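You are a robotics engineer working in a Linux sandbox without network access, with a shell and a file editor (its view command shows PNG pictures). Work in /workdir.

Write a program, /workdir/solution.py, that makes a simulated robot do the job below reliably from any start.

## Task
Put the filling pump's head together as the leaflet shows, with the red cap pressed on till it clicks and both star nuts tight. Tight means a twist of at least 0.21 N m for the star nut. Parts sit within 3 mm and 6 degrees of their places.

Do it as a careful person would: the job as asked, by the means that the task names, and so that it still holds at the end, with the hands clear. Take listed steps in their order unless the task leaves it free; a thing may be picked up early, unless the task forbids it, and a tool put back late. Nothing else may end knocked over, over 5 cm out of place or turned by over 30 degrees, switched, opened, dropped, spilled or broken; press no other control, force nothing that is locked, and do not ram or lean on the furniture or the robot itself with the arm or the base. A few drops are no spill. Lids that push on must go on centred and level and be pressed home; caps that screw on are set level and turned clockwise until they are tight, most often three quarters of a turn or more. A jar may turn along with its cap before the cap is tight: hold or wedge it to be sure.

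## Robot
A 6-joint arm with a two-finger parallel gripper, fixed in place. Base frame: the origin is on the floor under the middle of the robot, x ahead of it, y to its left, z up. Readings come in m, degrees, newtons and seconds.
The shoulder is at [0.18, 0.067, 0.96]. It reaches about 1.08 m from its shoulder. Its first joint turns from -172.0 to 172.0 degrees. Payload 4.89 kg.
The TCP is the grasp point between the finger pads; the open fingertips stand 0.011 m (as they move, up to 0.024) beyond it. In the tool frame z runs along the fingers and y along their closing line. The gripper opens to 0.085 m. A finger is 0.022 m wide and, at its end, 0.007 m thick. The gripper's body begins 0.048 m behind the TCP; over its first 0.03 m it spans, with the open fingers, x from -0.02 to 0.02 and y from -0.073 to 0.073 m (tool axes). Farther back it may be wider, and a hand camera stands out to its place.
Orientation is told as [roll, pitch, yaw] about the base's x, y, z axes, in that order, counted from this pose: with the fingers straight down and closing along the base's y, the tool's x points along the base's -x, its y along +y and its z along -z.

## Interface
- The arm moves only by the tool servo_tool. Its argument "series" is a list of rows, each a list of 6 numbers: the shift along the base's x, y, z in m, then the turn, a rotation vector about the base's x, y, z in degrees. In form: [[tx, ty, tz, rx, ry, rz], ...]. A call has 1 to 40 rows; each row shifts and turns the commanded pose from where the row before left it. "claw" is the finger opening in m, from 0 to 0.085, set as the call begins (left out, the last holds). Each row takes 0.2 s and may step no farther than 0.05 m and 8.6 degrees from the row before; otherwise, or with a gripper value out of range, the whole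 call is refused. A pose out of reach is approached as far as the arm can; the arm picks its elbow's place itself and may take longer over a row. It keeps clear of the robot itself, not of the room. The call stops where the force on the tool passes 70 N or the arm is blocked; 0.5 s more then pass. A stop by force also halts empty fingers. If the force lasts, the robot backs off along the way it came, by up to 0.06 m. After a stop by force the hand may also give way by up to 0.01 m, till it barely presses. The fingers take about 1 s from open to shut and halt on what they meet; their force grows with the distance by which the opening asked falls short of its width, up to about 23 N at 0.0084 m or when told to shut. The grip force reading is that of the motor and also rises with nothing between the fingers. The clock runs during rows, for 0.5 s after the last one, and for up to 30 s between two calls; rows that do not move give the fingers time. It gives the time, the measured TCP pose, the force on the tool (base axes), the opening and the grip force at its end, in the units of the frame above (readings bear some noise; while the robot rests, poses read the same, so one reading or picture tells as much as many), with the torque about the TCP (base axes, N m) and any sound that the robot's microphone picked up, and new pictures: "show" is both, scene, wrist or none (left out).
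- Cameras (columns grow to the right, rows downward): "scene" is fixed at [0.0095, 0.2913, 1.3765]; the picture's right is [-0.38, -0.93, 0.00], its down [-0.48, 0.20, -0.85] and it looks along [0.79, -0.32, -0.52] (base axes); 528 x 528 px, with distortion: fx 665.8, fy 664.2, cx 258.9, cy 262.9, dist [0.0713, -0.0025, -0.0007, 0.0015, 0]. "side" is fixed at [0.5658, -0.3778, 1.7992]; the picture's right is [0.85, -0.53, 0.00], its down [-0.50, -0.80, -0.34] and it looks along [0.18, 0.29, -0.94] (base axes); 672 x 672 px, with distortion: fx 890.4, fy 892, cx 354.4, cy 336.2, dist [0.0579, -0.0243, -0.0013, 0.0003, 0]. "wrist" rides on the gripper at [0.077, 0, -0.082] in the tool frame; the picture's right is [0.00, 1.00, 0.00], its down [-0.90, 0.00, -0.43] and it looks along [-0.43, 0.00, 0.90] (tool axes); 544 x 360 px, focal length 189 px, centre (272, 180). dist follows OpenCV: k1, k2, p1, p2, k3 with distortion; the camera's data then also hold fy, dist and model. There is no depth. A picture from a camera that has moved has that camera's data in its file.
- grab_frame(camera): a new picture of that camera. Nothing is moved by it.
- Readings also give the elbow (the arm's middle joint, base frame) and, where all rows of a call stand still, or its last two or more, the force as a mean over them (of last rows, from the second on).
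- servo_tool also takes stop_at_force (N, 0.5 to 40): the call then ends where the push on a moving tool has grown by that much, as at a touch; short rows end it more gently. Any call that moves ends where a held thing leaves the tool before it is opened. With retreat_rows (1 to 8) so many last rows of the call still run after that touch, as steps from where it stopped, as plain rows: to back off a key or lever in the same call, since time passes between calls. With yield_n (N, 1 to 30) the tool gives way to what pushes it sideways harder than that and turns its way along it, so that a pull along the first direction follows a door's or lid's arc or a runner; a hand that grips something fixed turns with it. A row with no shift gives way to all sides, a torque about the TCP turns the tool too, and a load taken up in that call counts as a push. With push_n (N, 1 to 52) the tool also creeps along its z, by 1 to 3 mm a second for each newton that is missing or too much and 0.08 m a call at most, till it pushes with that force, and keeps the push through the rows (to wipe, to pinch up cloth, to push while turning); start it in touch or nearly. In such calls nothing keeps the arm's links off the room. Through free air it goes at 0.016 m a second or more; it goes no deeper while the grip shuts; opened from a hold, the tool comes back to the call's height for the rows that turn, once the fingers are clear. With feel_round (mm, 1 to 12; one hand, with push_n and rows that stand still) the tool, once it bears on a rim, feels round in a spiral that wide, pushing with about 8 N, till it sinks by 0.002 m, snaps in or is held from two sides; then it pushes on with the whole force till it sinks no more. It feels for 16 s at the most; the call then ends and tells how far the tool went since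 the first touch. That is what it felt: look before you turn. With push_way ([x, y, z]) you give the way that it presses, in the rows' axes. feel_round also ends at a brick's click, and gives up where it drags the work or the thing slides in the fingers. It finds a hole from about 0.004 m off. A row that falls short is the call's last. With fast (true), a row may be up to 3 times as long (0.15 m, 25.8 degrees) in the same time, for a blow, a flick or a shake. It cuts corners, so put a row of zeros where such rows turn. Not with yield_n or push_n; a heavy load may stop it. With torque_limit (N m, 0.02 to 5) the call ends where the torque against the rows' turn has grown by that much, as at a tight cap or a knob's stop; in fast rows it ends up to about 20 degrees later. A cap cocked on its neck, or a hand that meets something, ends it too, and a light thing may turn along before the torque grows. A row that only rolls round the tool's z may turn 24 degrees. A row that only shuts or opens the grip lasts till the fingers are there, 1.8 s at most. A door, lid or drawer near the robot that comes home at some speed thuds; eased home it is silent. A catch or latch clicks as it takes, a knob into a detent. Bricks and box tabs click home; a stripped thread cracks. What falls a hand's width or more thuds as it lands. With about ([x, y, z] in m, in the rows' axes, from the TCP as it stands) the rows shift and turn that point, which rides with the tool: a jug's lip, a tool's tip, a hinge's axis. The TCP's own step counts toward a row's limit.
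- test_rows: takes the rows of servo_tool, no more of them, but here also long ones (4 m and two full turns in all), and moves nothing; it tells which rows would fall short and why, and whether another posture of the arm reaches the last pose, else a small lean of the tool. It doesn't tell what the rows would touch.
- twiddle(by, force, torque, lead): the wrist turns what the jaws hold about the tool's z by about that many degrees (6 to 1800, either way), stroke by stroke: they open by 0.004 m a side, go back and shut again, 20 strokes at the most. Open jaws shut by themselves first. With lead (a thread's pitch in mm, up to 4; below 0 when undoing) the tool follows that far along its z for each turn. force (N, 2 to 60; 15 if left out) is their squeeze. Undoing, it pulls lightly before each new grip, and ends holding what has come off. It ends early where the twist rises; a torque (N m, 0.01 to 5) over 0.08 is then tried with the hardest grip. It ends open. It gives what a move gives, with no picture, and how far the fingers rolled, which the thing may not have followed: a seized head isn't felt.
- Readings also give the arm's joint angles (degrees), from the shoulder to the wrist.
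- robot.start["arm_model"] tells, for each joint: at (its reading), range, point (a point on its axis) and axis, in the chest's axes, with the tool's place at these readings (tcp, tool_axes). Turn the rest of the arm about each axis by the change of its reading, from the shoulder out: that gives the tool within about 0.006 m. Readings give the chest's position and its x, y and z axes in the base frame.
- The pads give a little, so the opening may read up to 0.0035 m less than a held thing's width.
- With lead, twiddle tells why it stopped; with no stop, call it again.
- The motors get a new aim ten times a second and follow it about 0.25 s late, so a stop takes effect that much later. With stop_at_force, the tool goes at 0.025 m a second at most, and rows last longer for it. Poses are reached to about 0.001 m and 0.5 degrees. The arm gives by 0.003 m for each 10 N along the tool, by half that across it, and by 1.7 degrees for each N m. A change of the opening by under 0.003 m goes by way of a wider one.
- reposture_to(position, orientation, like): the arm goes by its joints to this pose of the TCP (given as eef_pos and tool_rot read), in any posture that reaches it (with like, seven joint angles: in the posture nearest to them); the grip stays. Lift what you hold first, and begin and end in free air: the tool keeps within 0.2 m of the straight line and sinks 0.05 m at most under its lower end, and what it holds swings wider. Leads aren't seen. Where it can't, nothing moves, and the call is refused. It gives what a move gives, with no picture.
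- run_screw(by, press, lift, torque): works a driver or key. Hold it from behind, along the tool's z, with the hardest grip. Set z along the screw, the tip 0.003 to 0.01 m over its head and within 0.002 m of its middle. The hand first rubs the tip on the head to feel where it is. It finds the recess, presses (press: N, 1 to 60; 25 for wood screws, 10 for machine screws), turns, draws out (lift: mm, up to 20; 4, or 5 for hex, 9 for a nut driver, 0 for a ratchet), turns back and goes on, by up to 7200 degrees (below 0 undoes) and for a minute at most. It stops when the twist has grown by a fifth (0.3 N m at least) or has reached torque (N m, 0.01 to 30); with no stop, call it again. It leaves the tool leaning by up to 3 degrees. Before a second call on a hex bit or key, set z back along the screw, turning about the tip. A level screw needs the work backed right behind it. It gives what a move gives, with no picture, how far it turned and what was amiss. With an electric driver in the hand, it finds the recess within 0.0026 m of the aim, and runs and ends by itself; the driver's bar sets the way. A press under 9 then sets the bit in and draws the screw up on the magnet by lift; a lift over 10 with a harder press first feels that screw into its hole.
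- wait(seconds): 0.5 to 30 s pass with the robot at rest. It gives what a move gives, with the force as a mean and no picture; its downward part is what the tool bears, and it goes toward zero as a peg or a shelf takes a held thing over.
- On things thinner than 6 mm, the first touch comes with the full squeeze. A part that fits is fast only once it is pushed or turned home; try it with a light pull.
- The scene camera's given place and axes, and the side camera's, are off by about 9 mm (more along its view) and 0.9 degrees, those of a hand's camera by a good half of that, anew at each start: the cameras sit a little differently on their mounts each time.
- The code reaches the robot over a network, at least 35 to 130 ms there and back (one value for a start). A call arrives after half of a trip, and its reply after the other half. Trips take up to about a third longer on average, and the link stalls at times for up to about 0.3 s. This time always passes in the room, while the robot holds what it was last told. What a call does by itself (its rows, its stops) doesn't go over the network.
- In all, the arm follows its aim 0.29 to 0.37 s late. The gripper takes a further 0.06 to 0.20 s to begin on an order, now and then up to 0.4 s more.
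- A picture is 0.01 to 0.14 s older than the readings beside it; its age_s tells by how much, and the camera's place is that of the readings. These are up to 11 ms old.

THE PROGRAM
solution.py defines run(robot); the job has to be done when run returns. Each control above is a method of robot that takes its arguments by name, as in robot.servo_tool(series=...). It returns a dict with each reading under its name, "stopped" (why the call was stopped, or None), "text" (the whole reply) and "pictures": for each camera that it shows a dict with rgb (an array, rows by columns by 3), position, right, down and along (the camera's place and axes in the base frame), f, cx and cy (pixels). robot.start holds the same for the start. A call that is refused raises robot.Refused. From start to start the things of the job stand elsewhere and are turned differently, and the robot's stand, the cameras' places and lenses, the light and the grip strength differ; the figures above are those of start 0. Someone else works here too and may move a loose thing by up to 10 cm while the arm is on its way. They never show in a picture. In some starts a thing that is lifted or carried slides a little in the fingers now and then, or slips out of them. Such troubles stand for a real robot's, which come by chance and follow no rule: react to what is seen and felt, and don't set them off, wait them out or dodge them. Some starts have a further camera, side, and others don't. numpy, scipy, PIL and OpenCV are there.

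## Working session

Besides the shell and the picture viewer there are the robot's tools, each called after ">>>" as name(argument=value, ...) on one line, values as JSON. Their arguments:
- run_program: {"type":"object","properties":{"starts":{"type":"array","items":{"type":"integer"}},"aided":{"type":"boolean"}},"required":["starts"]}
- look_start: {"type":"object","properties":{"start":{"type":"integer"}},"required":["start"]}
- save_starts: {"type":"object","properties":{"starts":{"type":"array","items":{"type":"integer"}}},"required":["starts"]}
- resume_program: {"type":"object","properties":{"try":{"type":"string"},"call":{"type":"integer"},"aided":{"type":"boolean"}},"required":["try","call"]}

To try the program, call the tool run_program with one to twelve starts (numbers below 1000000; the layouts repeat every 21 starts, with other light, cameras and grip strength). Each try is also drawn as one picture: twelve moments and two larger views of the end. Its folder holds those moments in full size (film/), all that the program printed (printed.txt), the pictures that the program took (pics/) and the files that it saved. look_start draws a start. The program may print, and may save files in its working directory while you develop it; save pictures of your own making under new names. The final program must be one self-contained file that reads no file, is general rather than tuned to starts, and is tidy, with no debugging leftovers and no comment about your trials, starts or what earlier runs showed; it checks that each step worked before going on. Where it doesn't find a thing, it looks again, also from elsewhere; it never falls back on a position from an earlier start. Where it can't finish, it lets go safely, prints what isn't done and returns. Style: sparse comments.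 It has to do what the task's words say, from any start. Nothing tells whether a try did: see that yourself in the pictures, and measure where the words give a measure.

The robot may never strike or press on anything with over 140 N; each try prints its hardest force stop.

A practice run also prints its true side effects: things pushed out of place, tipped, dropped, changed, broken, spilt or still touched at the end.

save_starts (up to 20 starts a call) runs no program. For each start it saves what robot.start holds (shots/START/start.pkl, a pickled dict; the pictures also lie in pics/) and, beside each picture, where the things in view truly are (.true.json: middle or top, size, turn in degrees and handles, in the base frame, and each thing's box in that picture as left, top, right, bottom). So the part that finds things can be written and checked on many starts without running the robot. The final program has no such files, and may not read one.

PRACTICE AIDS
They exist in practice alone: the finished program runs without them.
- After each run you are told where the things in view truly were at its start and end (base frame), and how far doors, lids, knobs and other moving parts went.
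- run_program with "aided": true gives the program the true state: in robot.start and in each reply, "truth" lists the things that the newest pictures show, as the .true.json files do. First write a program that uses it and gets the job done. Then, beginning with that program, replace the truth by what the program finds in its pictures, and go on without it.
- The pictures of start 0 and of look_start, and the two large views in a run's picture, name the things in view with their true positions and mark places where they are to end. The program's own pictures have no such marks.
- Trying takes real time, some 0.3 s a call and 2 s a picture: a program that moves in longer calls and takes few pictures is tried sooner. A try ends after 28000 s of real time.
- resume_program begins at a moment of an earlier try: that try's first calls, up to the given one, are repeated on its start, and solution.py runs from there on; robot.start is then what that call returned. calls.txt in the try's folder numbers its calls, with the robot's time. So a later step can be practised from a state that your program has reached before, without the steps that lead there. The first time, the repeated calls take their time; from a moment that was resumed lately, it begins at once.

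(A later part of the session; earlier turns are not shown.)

```bash
cd /workdir && cat build.sh && wc -l src/*.py && cat dev/lib.py && cat src/4_plan.py
```

```text
#!/bin/bash
cd /workdir
if [ "$1" = final ]; then cat src/[1-9]*.py | grep -v '#DBG' > solution.py; else cat src/[1-9]*.py dev/hooks.py > solution.py; [ -n "$1" ] && echo "DROP_P, DROP_SEED, DROP_TILT, DROP_END = $1" >> solution.py; fi
python -c "import ast;ast.parse(open('solution.py').read())" && wc -l solution.py
  340 src/1_geom.py
  526 src/2_vision.py
  149 src/3_arm.py
  320 src/4_plan.py
  630 src/5_job.py
 1965 total
import pickle,glob,sys,time,json,os
exec(''.join(open(f).read() for f in sorted(glob.glob('/workdir/src/[1-9]*.py'))))
NAMES={'pump drive':DRIVE,'pump rotor':ROTOR,'pump roller':ROLLER,'rotor disc':DISC,'retaining cap':CAP,'track shoe':SHOE,'rotor guard':GUARD,'star nut':NUT}
STARTS=(0,1,3,5,7,10,11,14,17,18,19,20)
def toolT(e):
    r,p,y=e['tool_rot']; return pose(e['eef_pos'],y,p,r)@FINGERS_DOWN
def truth_things(T):
    out=[]
    for t in T:
        if t['name'] in NAMES:
            P=pose([*t['centre'][:2],.74],t['yaw'])
            if t['name']=='track shoe': P=P@pose((.007,0,0))
            out.append(Thing(NAMES[t['name']],P))
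    return out
def load(s):
    o,T=pickle.load(open(f'/workdir/runs/006_start{s}/out.pkl','rb')); lens=Lens()
    V=[View(p,lens,toolT(e),e['grip_width']) for _,p,e in o]
    for v,(t,_,e) in zip(V,o): v.tag=t; v.truth=e.get('truth')
    return V,T,lens
def draw(v,things,box=None,Z=2,mask=True):
    x,y,w,h=box or (0,0,*v.size); im=v.rgb.copy()
    im=cv2.resize(im[y:y+h,x:x+w],None,fx=Z,fy=Z,interpolation=cv2.INTER_CUBIC)
    if mask:
        m=cv2.resize(v.blocked[y:y+h,x:x+w],None,fx=Z,fy=Z,interpolation=cv2.INTER_NEAREST); im[cv2.morphologyEx(m,cv2.MORPH_GRADIENT,np.ones((2,2)))>0]=(0,255,255)
    for t in things:
        s=Sight(v,t,things).measure(1.5); ok=s.strength*np.exp(-(s.residuals()/.8)**2)>.4
        for a,o in zip(s.pixels,ok): cv2.circle(im,tuple(int(i) for i in ((a-[x,y]+.5)*Z-.5).round()),1,(255,0,255) if o else (0,255,0),-1)
    return im
def save(rows,name='/workdir/v.png'):
    R=[np.hstack(r) for r in rows]; W=max(r.shape[1] for r in R)
    cv2.imwrite(name,np.vstack([np.pad(r,((0,0),(0,W-r.shape[1]),(0,0))) for r in R])[:,:,::-1])
np.set_printoptions(suppress=True,linewidth=200,precision=2)
KINDS={k.name:k for k in PARTS+[DRIVE,LEAFLET]}
def loadrun(r):
    D=pickle.load(open(glob.glob(f'/workdir/runs/{r}/out.pkl')[0],'rb')); lens=Lens(); lens.adjust(D['lens'])
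    V=[View(p,lens,toolT(e),e['grip_width']) for p,e,_ in D['pics']]
    for v,(p,e,t) in zip(V,D['pics']): v.truth=t; v.t=e['t']; v.age=p.get('age_s')
    return V,[Thing(KINDS[n],T) for n,T in D['things']],D
def fakebench(r):
    V,th,D=loadrun(r); s=int(r.split('start')[1])
    class R: start=pickle.load(open(f'/workdir/shots/{s%21}/start.pkl','rb'))
    a=Arm(R); b=Bench(a); b.level=D['level']; b.area=D['area']
    for t in th:
        if t.kind is DRIVE: b.drive=t
        elif t.kind is LEAFLET: b.leaflet=t
        elif t.T[2,3]>b.level+.05: b.seated.append(t)
        else: b.loose.append(t)
    return V,a,b
def crop(v,p,known,R=45,Z=3):
    x,y=np.clip(v.project(p.middle).astype(int),R,v.size-R); im=cv2.resize(v.rgb[y-R:y+R,x-R:x+R],None,fx=Z,fy=Z,interpolation=cv2.INTER_CUBIC)
    s=Sight(v,p,known).measure(1.5); ok=s.strength*np.exp(-(s.residuals()/.8)**2)>.4
    for a,o in zip(s.pixels,ok): cv2.circle(im,tuple(int(i) for i in ((a-[x-R,y-R]+.5)*Z-.5).round()),1,(255,0,255) if o else (0,255,0),-1)
    return im
def cases(pattern):
    for d in sorted(glob.glob(f'/workdir/runs/{pattern}')):
        if not os.path.exists(d+'/out.pkl'): continue
        V,th,D=loadrun(d.split('/')[-1]); seen={}
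        for n,s in enumerate(D.get('snaps',[])):
            kind=KINDS[s['kind']]; views=[V[i] for i in s['views']]; known=[Thing(KINDS[k],T) for k,T in s['things']]
            tr=[t for v in views for t in v.truth or [] if NAMES.get(t['name']) is kind and not any(k.kind is kind and norm(k.middle-t['centre'])<.006 for k in known)]
            tr=min(tr,key=lambda t:norm(t['centre']-s['at']),default=None)
            if tr and norm((tr['centre']-s['at'])[:2])>.025+kind.radius*.6: tr=None
            key=(kind.name,tr and tuple(tr['centre'])); seen[key]=seen.get(key,0)+1
            if seen[key]<=(3 if tr else 5): yield d.split('/')[-1]+':%d'%n,views,kind,s['at'],D['level'],known,tr
def one(c):
    name,views,kind,at,level,known,tr=c; t=time.time(); p=find_tumbled(views,kind,at,level,known)
    if tr:
        e=(p.middle-tr['centre'])*1e3; tilt=min(tr['tilt'],180-tr['tilt']) if kind.flips else tr['tilt']; ok=norm(e)<3.5 and abs(lean(p.T)-tilt)<6 and p.score>.5
        return ok,'%s %s %s err %s lean %d/%d score %.2f %.1fs'%('ok ' if ok else 'BAD',name,kind.name,e.round(1),lean(p.T),tilt,p.score,time.time()-t),p
    return p.score<.5,'%s %s %s none score %.2f'%('ok ' if p.score<.5 else 'BAD',name,kind.name,p.score),p


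# ---------------------------------------------------------------- grips and seats

class Pinch:
    """Two opposite places on a part that the pads may press, along the y axis of `frame`.

    A `rough` pinch takes an upright part as it comes, at any width up to the one given.
    One with `topple` sets the part down leaning by that much, so that it falls flat.
    """

    def __init__(self, frame, width, span, depth, cost=0, slant=180, seats=True, rough=False, topple=0):
        self.frame, self.shape = frame, (width * MM, span * MM, depth * MM)
        self.width, self.cost, self.slant = width * MM, cost * MM, slant
        self.seats, self.rough, self.topple = seats and not (rough or topple), rough, topple

    def hold(self, aside=0.0):
        return self.frame @ pad_pose(*self.shape, 0, 0, aside)[0]


def pad_pose(width, span, depth, tilt, back, aside):
    """The tool's pose at a pinch, and how long a line the pads then press."""
    turn, tip = tool_pose((0, 0, 0), 0, tilt), depth - back
    line = np.linspace(-span, span, 41)[:, None] * turn[2, :3]
    pressed = (abs(line[:, 0] - aside) < 0.010) & (line[:, 2] < tip) & (line[:, 2] > tip - 0.036)
    return turn @ pose((aside, 0, tip - tip_reach(width))), 2 * span * pressed.mean()


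def fingertips(width):
    return np.array([(x, y * (width / 2 + 0.007), tip_reach(width)) for x in (-0.011, 0.011) for y in (-1, 1)])


TILTS = np.arange(-180, 180, 6)


@lru_cache(None)
def pad_poses(width, span, depth):
    """For each tilt, the tool's possible poses at a pinch with their fingertips and their worth."""
    shifts = [(back * MM, aside * MM) for aside in (0, -4, 4, -7, 7, -11, 11) for back in range(14)]
    table = [[pad_pose(width, span, depth, tilt, *shift) for shift in shifts] for tilt in TILTS]
    holds, bite = (np.array([[cell[i] for cell in row] for row in table]) for i in (0, 1))
    tips = fingertips(width + 6 * MM) @ holds[..., :3, :3].swapaxes(-1, -2) + holds[..., None, :3, 3]
    return holds, tips, np.minimum(bite, 10 * MM) - abs(np.array(shifts)) @ (0.02, 0.25)


def pinches(at, yaws, *size, roll=0, **traits):
    return [Pinch(pose(np.array(at) * MM, roll=roll) @ pose(yaw=yaw), *size, **traits) for yaw in yaws]


def end_pinches(kind, span, x=0.0):
    return pinches((x, 0, kind.height / 2 / MM), (0, 180), kind.height / MM, span, 4, roll=90, cost=2, seats=False)


AROUND, BOTH = range(0, 360, 10), (0, 180)
PINCHES = {
    ROTOR: pinches((0, 0, 4.9), AROUND, 58, 4.9, 3.5),
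    ROLLER: pinches((0, 0, 10), AROUND, 18, 10, 5) + end_pinches(ROLLER, 9),
    DISC: pinches((0, 0, 4.4), AROUND, 58, 4.4, 3.1) + end_pinches(DISC, 29),
    CAP: pinches((0, 0, 6.6), AROUND, 22, 6.6, 4.6) + end_pinches(CAP, 11),
    SHOE: pinches((-4, 0, 28), BOTH, 58, 28, 2) + pinches((-4, 0, 42), BOTH, 58, 14, 2, cost=2)
    + end_pinches(SHOE, 29, -3) + pinches((-5, 0, 44), AROUND, 72, 12, 2, cost=30, rough=True),
    GUARD: pinches((0, 0, 4.8), BOTH, 58, 4.8, 3.4, slant=36)
    + [p for y in (-22.4, 22.4) for p in pinches((0, y, 4.8), BOTH, 13.2, 4.8, 3.4, cost=3, slant=12)]
    + [p for x in (-44, 44) for p in pinches((x, 0, 4.8), (90, 270), 56.2, 4.8, 3.4, cost=4, slant=12, seats=False)]
    + [p for x in (0, -36, 36) for s in (-1, 1) for p in pinches((x, 22 * s, 4.8), BOTH, 9.7, 6, 8, roll=-90 * s, topple=48)],
    NUT: pinches((0, 0, 11.2), range(0, 360, 60), 27.5, 5.6, 7)
    + pinches((0, 0, 11.2), range(30, 360, 60), 31.8, 5.6, 7, cost=1.5, seats=False) + end_pinches(NUT, 8)}
NUT_HOLD, NUT_WIDTH = PINCHES[NUT][0].hold(), PINCHES[NUT][0].width


def regrips_needed(kind, T):
    """How many quarter turns part this pose from the upright one."""
    T = kind.tidy(T)
    return 2 if kind is SHOE and abs(T[2, 1]) > 0.7 else int(lean(T) > 45) + int(lean(T) > 135)


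class Seat:
    """Where a part belongs on the drive or the rotor.

    It meets its peg `entry` mm above the seat, and what sets its turn about `pivot` at `catch`.
    """

    def __init__(self, name, kind, base, at, entry, catch=None, yaw=0, pivot=(0, 0, 0)):
        self.name, self.kind, self.base, self.T = name, kind, base, pose(np.array(at) * MM, yaw)
        self.entry, self.catch, self.pivot = entry * MM, catch and catch * MM, np.array(pivot) * MM


DISC_SEAT, CAP_SEAT, GUARD_SEAT, NUT_SEAT = ROTOR_BASE + 20, 101.3, PLATE + 56, PLATE + 66
SEATS = [
    Seat('the rotor', ROTOR, DRIVE, (0, 0, PLATE), SHAFT_TOP - PLATE, SQUARE_TOP - PLATE),
    *[Seat(f'roller {i + 1}', ROLLER, ROTOR, (x, y, ROTOR_BASE), PIN_TOP - ROTOR_BASE) for i, (x, y) in enumerate(PINS)],
    Seat('the disc', DISC, ROTOR, (0, 0, DISC_SEAT), SHAFT_TOP - PLATE - DISC_SEAT, PIN_TOP - DISC_SEAT),
    Seat('the red cap', CAP, DRIVE, (0, 0, CAP_SEAT), SHAFT_TOP - CAP_SEAT),
    *[Seat(f'shoe {i + 1}', SHOE, DRIVE, (x, 0, PLATE), STUD_TOP - PLATE, DOWEL_TOP - PLATE, 180 * (x < 0), (0, -17, 0))
      for i, (x, _) in enumerate(STUDS)],
    Seat('the guard', GUARD, DRIVE, (0, 0, GUARD_SEAT), STUD_TOP - GUARD_SEAT),
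    *[Seat(f'star nut {i + 1}', NUT, DRIVE, (x, y, NUT_SEAT), STUD_TOP - NUT_SEAT) for i, (x, y) in enumerate(STUDS)]]


class Plan:
    """How to take a part and where to set it: at a `turn` on its seat, or on a free `spot`.

    `hold` is the tool's pose in the part's frame.
    """

    def __init__(self, part, pinch, hold, opening, turn=None):
        self.part, self.pinch, self.hold, self.opening = part, pinch, hold, opening
        self.turn, self.spot = turn, None

    @property
    def tool(self):
        return self.part.T @ self.hold


RELEASE = 5 * MM


class Bench:
    """What stands on the bench, and the room that it leaves the arm."""

    def __init__(self, arm):
        self.arm, self.level, self.area = arm, None, None
        self.drive = self.leaflet = None
        self.loose, self.seated = [], []

    @property
    def things(self):
        return [t for t in (self.drive, self.leaflet) if t] + self.seated + self.loose

    def place_of(self, seat):
        return next(t for t in [self.drive] + self.seated if t.kind is seat.base).T @ seat.T

    def room(self, points, extra=0.0, skip=None):
        """The least distance, up to 3 cm, from the points to the things."""
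        extra, least = np.broadcast_to(extra, len(points)), 0.03
        for thing in self.things:
            near = norm(points - thing.middle) - extra < thing.kind.radius + least
            if thing is not skip and near.any():
                least = min(least, (thing.distance(points[near]) - extra[near]).min() - 4 * MM * (thing is self.leaflet))
        return least

    def clearance(self, T, opening, skip=None, load=None):
        """The room around the arm, the hand and its load (points in the tool frame)."""
        points, extra = hand_points(round(opening, 3))
        links = self.arm.posture(T)[3]
        points, extra = np.vstack([apply(T, points), links]), np.r_[extra, np.full(len(links), LINK_RADIUS)]
        if load is not None:
            points, extra = np.vstack([points, apply(T, load)]), np.r_[extra, np.full(len(load), 1e-6)]
        return min(self.room(points, extra, skip), (points[:, 2] - extra)[extra > 0].min() - self.level)

    def route(self, goal, opening, load=None, floor=0.0, margin=0.015):
        """Poses that lead to the goal, over whatever stands in the way and no lower than `floor`."""
        arm = self.arm
        stations = [arm.T] + arm.line(arm.T, goal, 0.025)
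        lowest = max(floor, min(arm.at[2], goal[2, 3]))

        def at_height(T, z):
            return arm.within_reach(shifted(T, (z - T[2, 3]) * UP))

        needed = []
        for T in stations:
            z = lowest
            while self.clearance(at_height(T, z), opening, load=load) < margin and z < self.level + 0.36:
                z += 0.008
            needed.append(z)
        needed[0], needed[-1] = max(needed[0], arm.at[2]), max(needed[-1], goal[2, 3])
        poses = [arm.T]
        for i, T in enumerate(stations):
            z = min(max(needed[:i + 2]), max(needed[max(i - 1, 0):]))
            poses += arm.line(poses[-1], at_height(T, z))
            if i in (0, len(stations) - 1):
                poses.append(poses[-1])
        return poses[1:] + arm.line(poses[-1], goal, 0.02)

    def viewpoint(self, point, swing=0, distance=0.2, tilts=(-10, 10, 30)):
        """A pose from which the hand camera sees the point well."""
        arm = self.arm
        ray = unit(arm.camera[:3, 2] - 0.2 * arm.camera[:3, 1])
        for further in np.arange(0, 0.3, 0.04):
            for tilt in tilts:
                for yaw in sorted(range(-150, 151, 30), key=lambda y: abs(y - swing))[:3 + 2 * (further > 0.1)]:
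                    T = tool_pose(point, arm.azimuth(point) + yaw, tilt)
                    T = T @ pose(-arm.camera[:3, 3] - (distance + further) * ray)
                    if arm.reaches(T) and self.clearance(T, arm.claw) > 0.025:
                        return T
        return arm.within_reach(tool_pose(np.r_[point[:2], self.level + 0.34], arm.azimuth(point)))

    def pick_room(self, part, T, width):
        """The room left when a part is taken or set down with the tool at T, and the opening to come with."""
        if not (self.arm.reaches(T) and self.arm.reaches(shifted(T, 0.06 * UP), 0.004)):
            return -1.0, width
        way = [shifted(T, back * way_in(T)) for back in ((0, 0.015, 0.03, 0.05) if abs(T[2, 1]) > 0.05 else (0,))]
        best = (-1.0, width)
        for play in (12 * MM, 6 * MM):
            room = min(self.clearance(step, width + play, part) for step in way)
            best = max(best, (room if play > 6 * MM else min(room - MM, 3 * MM), width + play))
            if best[0] > 3 * MM:
                break
        return best

    def seat_holds(self, part, seat):
        """The grips in which the part can be seated: merit, pinch, hold and the part's turn on the seat."""
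        kind, place, arm, merits, holds = part.kind, self.place_of(seat), self.arm, {}, []
        for aside in (0, -3 * MM, 3 * MM) if kind is ROLLER else (0,):
            for pinch in (p for p in PINCHES[kind] if p.seats):
                hold, options = pinch.hold(aside), []
                for turn in range(0, 360, kind.symmetry or 10):
                    on_seat = pose(yaw=turn) @ hold
                    key, T = tuple(np.round(on_seat, 4).ravel() + 0.0), place @ on_seat
                    if key not in merits:
                        room = self.clearance(T, pinch.width + RELEASE, part) if arm.reaches(T) else -1
                        roll = abs(arm.posture(T)[2])
                        merits[key] = min(room, 6 * MM) - 4e-6 * roll - 3e-5 * max(0, roll - 110) * (kind is NUT)
                    options.append((merits[key], turn))
                merit, turn = max(options)
                if merit > 0.5 * MM:
                    holds.append((merit - abs(aside) / 10 - pinch.cost, pinch, hold, turn))
        return holds

    def direct_plan(self, part, seat):
        """The best grip that serves both to take the part and to seat it."""
        plans = []
        for merit, pinch, hold, turn in self.seat_holds(part, seat) if lean(part.T) < 40 else ():
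            T = part.T @ hold
            if apply(T, fingertips(pinch.width))[:, 2].min() > self.level + 0.8 * MM:
                room, opening = self.pick_room(part, T, pinch.width)
                merit += min(room, 10 * MM) / 2 - 4e-6 * abs(self.arm.posture(T)[2]) - 0.02 * abs(T[2, 1])
                if room > 2 * MM:
                    plans.append((merit, Plan(part, pinch, hold, opening, turn)))
        return max(plans, key=lambda plan: plan[0])[1] if plans else None

    def free_spots(self, part):
        """Free places within easy reach, in the area where the kit lay; the nearest come first."""
        low, high = self.area.min(0), self.area.max(0)
        spots = []
        for x in np.arange(low[0], high[0], 0.015):
            for y in np.arange(low[1], high[1], 0.015):
                at = np.array([x, y, self.level])
                if cv2.pointPolygonTest(self.area, (float(x), float(y)), False) < 0:
                    continue
                if self.arm.posture(tool_pose(at + 0.12 * UP, 0))[0] < 0.03:
                    continue
                gap = min(t.distance(at[None] + 0.005 * UP)[0] for t in self.things if t is not part) - part.kind.radius
                if gap > 0.012:
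                    spots.append((norm(at - part.middle) + 0.5 * norm(at - self.drive.middle) - 8 * min(gap, 0.06), at))
        chosen = []
        for _, at in sorted(spots, key=lambda spot: spot[0]):
            if all(norm(at - other) > 0.04 for other in chosen):
                chosen.append(at)
        return chosen[:6]

    def slanted_holds(self, part, T, most):
        """Grips that can take the part at pose T and stand it so that it needs `most` regrips or fewer.

        Yields the regrips left, the cost, the new stance and the plan, the most promising first.
        """
        kind, options = part.kind, []
        floor = self.level + 0.8 * MM
        neighbours = [t for t in self.things if t is not part and t.distance(apply(T, kind.hull)).min() < 0.03]
        for pinch in PINCHES[kind]:
            holds, tips, worth = pad_poses(*pinch.shape)
            now = (T @ pinch.frame)[2]
            if abs(now[1]) > 0.75 or pinch.rough and lean(T) > 2:
                continue
            placed = apply(T @ pinch.frame, tips)
            clear = np.min([placed[..., 2] - floor] + [t.distance(placed) - 2 * MM for t in neighbours], axis=(0, 3)) > 0
            for pitch in (0, 90, -90, 180)[:1 if pinch.topple else 4]:
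                stance = kind.resting(pose(pitch=pitch, roll=pinch.topple) @ inv(pinch.frame), np.zeros(3))
                left, then = regrips_needed(kind, stance), (stance @ pinch.frame)[2]
                if left > most:
                    continue
                upright = np.minimum(*(-holds[:, 0, :3, 2] @ up[:3] for up in (now, then)))
                free = clear & ((tips @ then[:3]).min(2) + then[3] > 0.8 * MM)
                for i in np.nonzero((upright > 0.49) & (abs(TILTS) <= pinch.slant))[0]:
                    j = (worth[i] * free[i]).argmax()
                    if free[i, j] and worth[i, j] > 2.5 * MM:
                        cost = pinch.cost - worth[i, j] + 1e-4 * np.degrees(np.arccos(min(1, upright[i]))) + 0.012 * abs(now[1])
                        options.append((left, cost, stance, pinch, pinch.frame @ holds[i, j]))
        for left, cost, stance, pinch, hold in sorted(options, key=lambda option: option[:2]):
            points, extra = hand_points(round(pinch.width + 12 * MM, 3))
            if (apply(stance @ hold, points)[:, 2] - extra)[extra > 0].min() > 6 * MM:
                room, opening = self.pick_room(part, T @ hold, pinch.width)
                if room > 1.5 * MM:
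                    yield left, cost - min(room, 14 * MM), stance, Plan(part, pinch, hold, opening)

    def staging_plan(self, part, seat=None):
        """A way to bring a part to a free spot, nearer to upright, from where it can go on."""
        kind, spots = part.kind, self.free_spots(part)
        onward = self.seat_holds(part, seat) if seat else []

        def leads_on(spot, left):
            spot = kind.tidy(spot)
            if left:
                return any(self.slanted_holds(part, spot, left - 1))
            return not seat or lean(spot) > 5 or any(self.pick_room(part, spot @ hold, pinch.width)[0] > 6 * MM for _, pinch, hold, _ in onward)

        options = self.slanted_holds(part, part.T, regrips_needed(kind, part.T))
        for _ in range(4):
            for left, _, stance, plan in sorted(islice(options, 12), key=lambda option: option[:2]):
                if not self.arm.attains(plan.tool):
                    continue
                own = heading(plan.tool) - heading(stance @ plan.hold)
                for at, yaw in product(spots, sorted(range(-180, 180, 30), key=abs)):
                    plan.spot = kind.resting(pose(yaw=own + yaw) @ stance, at)
                    T = plan.spot @ plan.hold
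                    if self.pick_room(part, T, plan.pinch.width)[0] > 6 * MM and leads_on(plan.spot, left) and self.arm.attains(T):
                        return plan
        return None

    def clearing_plan(self, part, seat):
        """A way to move aside a loose neighbour that keeps the fingers from the part."""
        for other in sorted(self.loose, key=lambda t: t.distance(part.corners).min()):
            if other is not part and other.distance(part.corners).min() < 0.06:
                self.loose.remove(other)
                helps = any(self.slanted_holds(part, part.T, 2))
                self.loose.append(other)
                plan = helps and self.staging_plan(other)
                if plan:
                    return plan
        return None
```

```bash
cd /workdir && cat src/1_geom.py src/3_arm.py
```

```text
"""Assembles the filling pump's head in the leaflet's order.

The hand camera is calibrated on the kit itself. Parts are found by fitting their
edge models to its pictures: on the bench, in the fingers and once they are seated.
"""
from contextlib import suppress
from functools import lru_cache
from itertools import islice, product

import cv2
import numpy as np
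from scipy.spatial.transform import Rotation

MM = 1e-3
UP = np.array([0.0, 0.0, 1.0])


class Trouble(Exception):
    """The job cannot go on."""


class Setback(Exception):
    """Something went amiss that another attempt may mend."""


# ---------------------------------------------------------------- poses

def pose(at=(0, 0, 0), yaw=0.0, pitch=0.0, roll=0.0):
    T = np.eye(4)
    T[:3, :3] = Rotation.from_euler('ZYX', [yaw, pitch, roll], degrees=True).as_matrix()
    T[:3, 3] = at
    return T


def shifted(T, by):
    T = T.copy()
    T[:3, 3] += by
    return T


def apply(T, points):
    return np.asarray(points) @ T[:3, :3].T + T[:3, 3]


inv = np.linalg.inv


def norm(v):
    return np.linalg.norm(v, axis=-1)


def unit(v):
    return v / (norm(v)[..., None] + 1e-12)


def wrap(angle, period=360.0):
    return (angle + period / 2) % period - period / 2


def heading(T):
    """Turn about the vertical, read from the y axis so that a pitch does not change it."""
    return np.degrees(np.arctan2(-T[0, 1], T[1, 1]))


def lean(T):
    return np.degrees(np.arccos(np.clip(T[2, 2], -1, 1)))


def turn_between(A, B):
    return Rotation.from_matrix(B[:3, :3] @ A[:3, :3].T).as_rotvec(degrees=True)


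FINGERS_DOWN = np.diag([-1.0, 1.0, -1.0, 1.0])


def tool_pose(at, yaw, tilt=0.0):
    """Fingers down; a positive tilt swings the tips away from the camera's side."""
    return pose(at, yaw, -tilt) @ FINGERS_DOWN


# ---------------------------------------------------------------- shapes of the kit (mm)

def circle(radius, x=0.0, y=0.0):
    n = int(np.clip(radius * 3, 16, 64))
    a = np.arange(n) * 2 * np.pi / n
    r = radius / np.cos(np.pi / n) ** 0.67
    return np.c_[x + r * np.cos(a), y + r * np.sin(a)]


def polygon(corners, step=2.5):
    corners = np.array(corners, float)
    return np.vstack([np.linspace(a, b, max(1, round(norm(b - a) / step)), endpoint=False)
                      for a, b in zip(corners, np.roll(corners, -1, 0))])


def box(x, y, cut=0.0, step=2.5):
    half = [(x, cut - y), (x, y - cut), (x - cut, y), (cut - x, y)] if cut else [(x, -y), (x, y)]
    return polygon(half + [(-a, -b) for a, b in half], step)


BRIGHT = np.full(3, 1 / 3)
DARK = -BRIGHT
WARM = np.array([2.0, 0.3, -2.0])


class Prism:
    """An upright extrusion.

    The picture's colour, weighted by `signal`, falls across its outline from inside to outside;
    without a signal, any change of brightness counts.
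    `edges` tells what is looked for: t and b the skylines of top and bottom, v those of the
    wall, T and B the whole rim of the top or bottom face.
    """
    CELL, BORDER = 0.5 * MM, 12 * MM

    def __init__(self, outline, z0, z1, signal=None, edges='', rounding=0.0, solid=True, weight=1.0):
        self.outline = outline * MM
        self.z0, self.z1, self.rounding = z0 * MM, z1 * MM, rounding * MM
        self.signal, self.either = (BRIGHT, True) if signal is None else (np.array(signal), False)
        self.edges, self.solid, self.weight = edges, solid, weight
        after = np.roll(self.outline, -1, 0)
        self.mid = (self.outline + after) / 2
        self.tangent = unit(after - self.outline)
        self.normal = np.c_[self.tangent[:, 1], -self.tangent[:, 0]]
        self.centre = (self.outline.min(0) + self.outline.max(0)) / 2
        self.radius = norm(self.outline - self.centre).max()
        self.hollow = (self.tangent * np.roll(self.normal, 1, 0)).sum(1).max() > 0.01
        if solid:
            self.low = self.outline.min(0) - self.BORDER
            size = np.ceil((np.ptp(self.outline, axis=0) + 2 * self.BORDER) / self.CELL).astype(int)
            inside = np.zeros(size[::-1], np.uint8)
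            cv2.fillPoly(inside, [np.round((self.outline - self.low) / self.CELL * 16).astype(np.int32)], 1, shift=4)
            self.field = self.CELL * (cv2.distanceTransform(1 - inside, cv2.DIST_L2, 5)
                                      - cv2.distanceTransform(inside, cv2.DIST_L2, 5) + inside)

    def flat_distance(self, xy):
        cell = (xy - self.low) / self.CELL
        near = np.clip(cell, 0, np.array(self.field.shape[::-1]) - 1)
        i = np.round(near).astype(int)
        return self.field[i[..., 1], i[..., 0]] + norm(cell - near) * self.CELL

    def distance(self, points):
        side = self.flat_distance(points[..., :2])
        end = np.maximum(self.z0 - points[..., 2], points[..., 2] - self.z1)
        return np.where((side > 0) & (end > 0), np.hypot(side, end), np.maximum(side, end))

    def hides(self, points, eye, margin):
        ray = eye - points
        rise = np.where(abs(ray[:, 2]) < 1e-6, 1e-6, ray[:, 2])
        ends = np.sort((np.array([self.z0, self.z1]) - points[:, 2:]) / rise[:, None], axis=1)
        run = (ray[:, :2] ** 2).sum(1) + 1e-9
        nearest = ((self.centre - points[:, :2]) * ray[:, :2]).sum(1) / run
        span = (self.radius + MM) / np.sqrt(run)
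        t0 = np.maximum(np.maximum(ends[:, 0], nearest - span), 1.5 * MM / norm(ray))
        t1 = np.minimum(np.minimum(ends[:, 1], nearest + span), 1.0)
        hit = np.nonzero(t1 > t0)[0]
        hidden = np.zeros(len(points), bool)
        t = t0[hit, None] + (t1 - t0)[hit, None] * np.linspace(0, 1, 9)
        hidden[hit] = (self.flat_distance(points[hit, None, :2] + t[..., None] * ray[hit, None, :2]) < margin).any(1)
        return hidden

    def visible_edges(self, eye):
        """Rows of point, tangent and outward direction for the edges that show from `eye`."""
        rows = [np.zeros((0, 9))]
        away = ((self.mid - eye[:2]) * self.normal).sum(1)
        for z, up, skyline, rim in ((self.z1, 1, 't', 'T'), (self.z0, -1, 'b', 'B')):
            above = up * (eye[2] - z)
            if rim in self.edges and above > 0.2 * norm(eye) * (not self.solid):
                use = np.ones(len(away), bool)
            elif skyline in self.edges:
                use = away * np.sign(above) > 0.03 * abs(above)
            else:
                continue
            slope = np.arctan2(abs(above), abs(away[use]))
            inward, sunk = self.rounding * (1 - np.sin(slope)), self.rounding * (1 - np.cos(slope))
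            zero = np.zeros(use.sum())
            out = np.c_[self.normal[use], zero] if above > 0 else np.c_[zero, zero, zero + up]
            rows.append(np.c_[self.mid[use] - self.normal[use] * inward[:, None], z - up * sunk,
                              self.tangent[use], zero, out])
        if 'v' in self.edges:
            heights = np.linspace(self.z0, self.z1, 2 + max(2, int((self.z1 - self.z0) / (2 * MM))))[1:-1]
            for i in np.nonzero((away > 0) != np.roll(away > 0, 1))[0]:
                out = self.normal[i] + self.normal[i - 1]
                rows.append(np.array([[*self.outline[i], z, 0, 0, 1, *out, 0] for z in heights]))
        rows = np.vstack(rows)
        if self.hollow:
            across = unit(np.cross(rows[:, 3:6], eye - rows[:, :3]))
            beside = rows[:, :3] + MM * across * np.sign((across * rows[:, 6:]).sum(1))[:, None]
            rows = rows[~(self.hides(beside, eye, 0.0) | self.hides(beside, 2 * beside - eye, 0.0))]
        return rows


class Kind:
    """One sort of thing, with its origin in its underside.

    `symmetry` is the turn that leaves it as it was (0 if it is round); one that `flips` is the same either way up.
    """

    def __init__(self, name, prisms, symmetry, count=1, hue=None, flips=False):
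        self.name, self.prisms, self.symmetry = name, prisms, symmetry
        self.count, self.hue, self.flips = count, hue, flips
        self.solids = [p for p in prisms if p.solid]
        self.hull = np.vstack([np.c_[p.outline, np.full(len(p.outline), z)]
                               for p in self.solids for z in (p.z0, p.z1)])
        self.middle = (self.hull.min(0) + self.hull.max(0)) / 2
        self.radius = norm(self.hull - self.middle).max()
        self.height = self.hull[:, 2].max()

    def distance(self, points):
        return np.min([p.distance(points) for p in self.solids], axis=0)

    def tidy(self, T):
        """The same pose, told the right way up and, for a round part, with a level y axis."""
        if self.flips and T[2, 2] < 0:
            T = T @ pose(self.height * UP, roll=180)
        if not self.symmetry and lean(T) > 1:
            T = T @ pose(yaw=np.degrees(np.arctan2(T[2, 1], T[2, 0])))
        return T

    def resting(self, T, at):
        """The pose shifted so that the part stands on a point with its middle above it."""
        return shifted(T, at - np.r_[apply(T, self.middle)[:2], apply(T, self.hull)[:, 2].min()])


def hole(radius, x, y, z0, z1, signal):
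    return Prism(circle(radius, x, y), z0, z1, -np.array(signal), 'TB', solid=False)


PLATE, SQUARE_TOP, DOWEL_TOP, SHAFT_TOP, THREAD_END, STUD_TOP = 62.0, 73.0, 78.0, 110.0, 122.0, 142.0
STUDS = [(-56.0, 17.0), (56.0, -17.0)]
PINS = [(21.0, 0.0), (0.0, 21.0), (-21.0, 0.0), (0.0, -21.0)]
ROTOR_BASE, PIN_TOP = 9.8, 38.0
THREAD, PITCH = 7.5, 1.25


def shoe_outline():
    a = np.linspace(1, -1, 24, endpoint=False) * np.arccos(30 / 40)
    arc = np.c_[40 * np.cos(a) - 56, 40 * np.sin(a)]
    rim = polygon([arc[0] * (1, -1), (-26, -29), (9.5, -29), (12, -26.5), (12, 26.5), (9.5, 29), (-26, 29), arc[0]])
    return np.vstack([rim[:np.argmin(norm(rim - arc[0]))], arc])


def star_outline():
    a = np.arange(48) * np.pi / 24
    return (14.3 + 1.5 * np.cos(6 * a))[:, None] * np.c_[np.cos(a), np.sin(a)]


DRIVE = Kind('pump drive', [
    Prism(box(85, 60, 2, 4), 0, 60, BRIGHT, 't', rounding=6, weight=0.3),
    Prism(box(78, 46), 59, PLATE),
    Prism(box(5, 5, step=1.5), PLATE, SQUARE_TOP, DARK, 'bv'),
    Prism(circle(3.95), SQUARE_TOP, SHAFT_TOP, DARK, 'v'),
    *[Prism(circle(3.9, x, y), PLATE, THREAD_END, DARK, 'bv') for x, y in STUDS],
    *[Prism(circle(3.9, x, y), THREAD_END, STUD_TOP, DARK, 'v', weight=0.3) for x, y in STUDS],
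    *[Prism(circle(3.95, x, -y), PLATE, DOWEL_TOP, DARK, 'bv') for x, y in STUDS]], 180)
ROTOR = Kind('rotor', [
    Prism(circle(28.9), 0, ROTOR_BASE, DARK, 'tbv'),
    *[Prism(circle(2.9, x, y), ROTOR_BASE, PIN_TOP, None, 'tv', rounding=1, weight=0.7) for x, y in PINS]], 90)
ROLLER = Kind('roller', [
    Prism(circle(8.95), 0, 20, None, 'TB', weight=0.7), Prism(circle(8.95), 0, 20, None, 'tbv', solid=False, weight=0.3),
    hole(3.5, 0, 0, 0, 20, BRIGHT)], 0, count=4, flips=True)
DISC = Kind('rotor disc', [
    Prism(circle(28.9), 0, 8.8, (-1, 0, .3), 'tbv'), hole(4.65, 0, 0, 0, 8.8, (0, .2, .8)),
    *[hole(3.7, x, y, 0, 8.8, (0, .2, .8)) for x, y in PINS]], 90, hue=(200, 235), flips=True)
CAP = Kind('red cap', [
    Prism(circle(10.9), 0, 13.3, (.3, -.5, -.5), 'tbv', rounding=1.5), hole(4.2, 0, 0, 0, 8, (1, 0, 0))], 0, hue=(-15, 13))
SHOE = Kind('track shoe', [
    Prism(shoe_outline(), 0, 56, (-1, .3, 0), 'tbv'),
    *[hole(4.6, 0, y, 0, 56, (0, .6, .4)) for y in (-17, 17)]], 360, count=2, hue=(150, 185), flips=True)
GUARD = Kind('guard', [
    Prism(box(72, 28.9, 5), 0, 9.7, (.3, 0, -1), 'tbv'), hole(15.8, 0, 0, 0, 9.7, (.8, .2, 0)),
    *[hole(4.65, x, s * y, 0, 9.7, (.8, .2, 0)) for x, y in STUDS for s in (-1, 1)]], 180, hue=(14, 34), flips=True)
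NUT = Kind('star nut', [
    Prism(star_outline(), 5.5, 16.8, (.58, .21, -.79), 'tb'), Prism(circle(8), 0, 5.5, BRIGHT, 'B'),
    hole(4.3, 0, 0, 0, 16.8, (.6, .4, 0))], 60, count=2, hue=(34, 62))
LEAFLET = Kind('leaflet', [
    Prism(box(210, 153, step=14), -1, 0, WARM, 'T', solid=False), Prism(box(213, 158, step=40), -80, -0.6)], 360)
LEAFLET_STANCE = pose((0, 0, 0.1325), roll=60)
PARTS = [ROTOR, ROLLER, DISC, CAP, SHOE, GUARD, NUT]


class Thing:
    def __init__(self, kind, T):
        self.kind, self.T, self.score, self.sure = kind, T, 0.0, True

    @property
    def corners(self):
        return apply(self.T, self.kind.hull)

    @property
    def period(self):
        """The turn about the vertical that leaves it as it was."""
        return self.kind.symmetry if lean(self.T) < 2 else 360

    @property
    def middle(self):
        return apply(self.T, self.kind.middle)

    def distance(self, points):
        return self.kind.distance(apply(inv(self.T), points))

    def copy(self):
        return Thing(self.kind, self.T.copy())


# ---------------------------------------------------------------- shape of the hand

def tip_reach(opening):
    """How far the fingertips stand beyond the TCP."""
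    return np.sqrt(0.0571 ** 2 - (opening / 2 - 0.0049) ** 2) - 0.0325


def finger_boxes(opening):
    h, tip = opening / 2, tip_reach(opening)
    right = [((-0.011, h, tip - 0.0375), (0.011, h + 0.0075, tip)),
             ((-0.011, h + 0.007, tip - 0.0375), (0.011, h + 0.014, tip - 0.017)),
             ((-0.0135, h + 0.002, tip - 0.062), (0.0135, h + 0.03, tip - 0.036)),
             ((-0.02, min(h, 0.012), -0.09), (0.02, max(h + 0.031, 0.066), -0.048)),
             ((-0.02, h + 0.002, -0.05), (0.02, h + 0.024, tip - 0.044))]
    return right + [((a[0], -b[1], a[2]), (b[0], -a[1], b[2])) for a, b in right]


BODY_BOXES = [((-0.02, -0.03, -0.08), (0.02, 0.03, -0.05)), ((-0.04, -0.04, -0.2), (0.04, 0.04, -0.078)),
              ((-0.06, -0.022, -0.14), (-0.04, 0.022, -0.082)), ((0.04, -0.008, -0.13), (0.07, 0.008, -0.1)),
              ((0.06, -0.018, -0.118), (0.106, 0.018, -0.074))]


def box_skin(low, high, step):
    axes = [np.linspace(a, b, max(2, int(np.ceil((b - a) / step)) + 1)) for a, b in zip(low, high)]
    grid = np.stack(np.meshgrid(*axes), -1).reshape(-1, 3)
    return grid[(np.isclose(grid, low) | np.isclose(grid, high)).any(1)]


@lru_cache(None)
def hand_points(opening):
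    """Points on the hand's skin, in the tool frame, each with the extra room that it needs."""
    boxes = finger_boxes(opening)
    pads = np.vstack([box_skin(*b, 0.004) for b in boxes[0::5]])
    rest = np.vstack([box_skin(*b, 0.009) for i, b in enumerate(boxes + BODY_BOXES) if i not in (0, 5)])
    return np.vstack([pads, rest]), np.r_[np.zeros(len(pads)), np.full(len(rest), 0.002)]


# ---------------------------------------------------------------- arm

STILL = [0.0] * 6
LINK_RADIUS = 0.048


def way_in(T):
    """The steepest way from above into a grip that runs along the pads."""
    return unit(UP - T[2, 1] * T[:3, 1])


class Arm:
    def __init__(self, robot):
        self.robot = robot
        model, chest = robot.start['arm_model'], np.array(robot.start['chest position'])
        point, across = np.array(model['point']) + chest, np.array(model['axis'][1])
        tcp, along = np.array(model['tcp']) + chest, np.array(model['tool_axes'])[2]

        def in_plane(a, b):
            return norm(np.cross(a - b, across))

        self.shoulder = np.r_[point[0, :2], point[1, 2]]
        self.side_step = (point[5] - point[0]) @ across
        self.hand_length = (tcp - point[5]) @ along
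        self.wrist_step = in_plane(tcp - along * self.hand_length, point[4])
        self.stretch = in_plane(point[3], point[1]) + in_plane(point[4], point[3])
        self.roll_limit = model['range'][-1][1] - 10
        self.heard, self.claw, self.bias = '', robot.start['grip_width'], np.zeros(3)
        self.note(robot.start)
        self.camera = inv(self.T) @ View(robot.start['pictures']['wrist']).T

    def note(self, reply):
        self.reply = reply
        roll, pitch, yaw = reply['tool_rot']
        self.T = pose(self.bias + reply['eef_pos'], yaw, pitch, roll) @ FINGERS_DOWN
        self.force = np.array(reply['contact_force'])
        self.torque = np.array(reply['wrist_torque'])
        self.opening = reply['grip_width']
        self.heard += ' ' + str(reply.get('heard') or '')
        return reply

    def agree_with(self, views):
        """Takes out the steady level offset between the tool's readings and the camera's."""
        terms = np.vstack([np.c_[np.eye(3)[:, :2], v.tool[:3, :3]] for v in views])
        gaps = np.concatenate([(v.given - v.tool)[:3, 3] for v in views])
        self.bias[:2] += np.clip(np.linalg.lstsq(terms, gaps, rcond=None)[0][:2], -2 * MM, 2 * MM)
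        self.note(self.reply)

    @property
    def at(self):
        return self.T[:3, 3].copy()

    def posture(self, T):
        """Spare reach, base turn, wrist roll and points along the wrist and forearm for a pose of the tool."""
        along = T[:3, 2]
        centre = T[:3, 3] - self.hand_length * along
        offset = centre - self.shoulder
        base = np.arctan2(offset[1], offset[0]) - np.arcsin(min(1, self.side_step / norm(offset[:2])))
        across = np.array([-np.sin(base), np.cos(base), 0])
        ahead = unit(np.cross(along, across))
        bend = centre - self.wrist_step * ahead
        forearm = bend - self.side_step * across
        roll = np.arctan2(np.cross(ahead, -T[:3, 0]) @ along, -ahead @ T[:3, 0])
        links = np.vstack([np.linspace(centre - 0.02 * along, centre + 0.04 * along, 4),
                           np.linspace(centre, bend - 0.02 * ahead, 6), np.linspace(bend, forearm - 0.02 * across, 8),
                           np.linspace(forearm, self.shoulder, 26)[1:9]])
        return self.stretch - norm(forearm - self.shoulder), np.degrees(base), np.degrees(roll), links

    def reaches(self, T, spare=0.006):
        room, _, roll, _ = self.posture(T)
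        return room > spare and abs(roll) < self.roll_limit

    def azimuth(self, at):
        """The yaw at which the wrist is unrolled over a point."""
        return self.posture(tool_pose(np.r_[at[:2], self.shoulder[2]], 0))[1]

    def within_reach(self, T):
        inward = unit(np.r_[(self.shoulder - T[:3, 3])[:2], 0])
        for _ in range(200):
            if self.posture(T)[0] > 0.004:
                break
            T = shifted(T, 0.003 * inward)
        return T

    def line(self, start, goal, step=0.035, turn=8.0):
        """Poses along a straight line; the wrist rolls the way that keeps it within its range."""
        yaws = []
        for T in (start, goal):
            _, base, roll, _ = self.posture(T)
            yaws.append(base - roll + wrap(heading(T) - base + roll))
        first, last = (pose(yaw=-y) @ T for y, T in zip(yaws, (start, goal)))
        swing, shift = turn_between(first, last), goal[:3, 3] - start[:3, 3]
        n = max(1, int(np.ceil(max(norm(shift) / step, (abs(yaws[1] - yaws[0]) + norm(swing)) / turn))))
        poses = []
        for t in np.arange(1, n + 1) / n:
            T = pose(start[:3, 3] + t * shift, yaws[0] + t * (yaws[1] - yaws[0]))
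            T[:3, :3] = T[:3, :3] @ Rotation.from_rotvec(t * swing, degrees=True).as_matrix() @ first[:3, :3]
            poses.append(T)
        return poses

    def servo(self, rows, **options):
        if 'claw' in options:
            self.claw = options['claw'] = float(np.clip(options['claw'], 0, 0.085))
        return self.note(self.robot.servo_tool(series=np.array(rows, float).tolist(), **options))

    def rows(self, poses):
        return [[*(b[:3, 3] - a[:3, 3]), *turn_between(a, b)] for a, b in zip([self.T] + poses, poses)]

    def attains(self, goal):
        """Asks the robot whether it could come down to this pose."""
        above = self.within_reach(shifted(goal, 0.1 * UP))
        rows = self.rows(self.line(self.T, above, 0.1, 20) + self.line(above, goal))
        return 'fall short' not in self.robot.test_rows(series=np.array(rows).tolist())['text']

    def follow(self, poses, **options):
        """Runs through the poses; tells whether nothing stopped the arm."""
        rows = self.rows(poses) + [STILL]
        for i in range(0, len(rows), 40):
            if self.servo(rows[i:i + 40], **options)['stopped']:
                return False
        return True

    def move(self, *goals, step=0.03, **options):
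        poses = [self.T]
        for goal in goals:
            poses += self.line(poses[-1], goal, step)
        return self.follow(poses[1:], **options)

    def rise(self, by, **options):
        return self.move(self.within_reach(shifted(self.T, by * way_in(self.T))), step=0.015, **options)

    def settle(self, goal, within=0.6 * MM):
        """Goes to a pose nearby and takes out what the joints' friction leaves of the way."""
        for share in (1, 0.8, 0.6, 0.6):
            error, turn = goal[:3, 3] - self.at, turn_between(self.T, goal)
            if norm(error[:2]) < within and abs(error[2]) < 1.5 * within and norm(turn) < 0.7:
                break
            count = int(max(norm(error) / 0.01, norm(turn) / 4)) + 1
            if self.servo([np.r_[error, turn * (norm(turn) > 0.4)] * share / count] * count + [STILL])['stopped']:
                return False
        return True

    def grip(self, opening):
        self.servo([STILL] * 3, claw=opening)

    def picture(self, camera='wrist'):
        return self.robot.grab_frame(camera=camera)['pictures'][camera]
```

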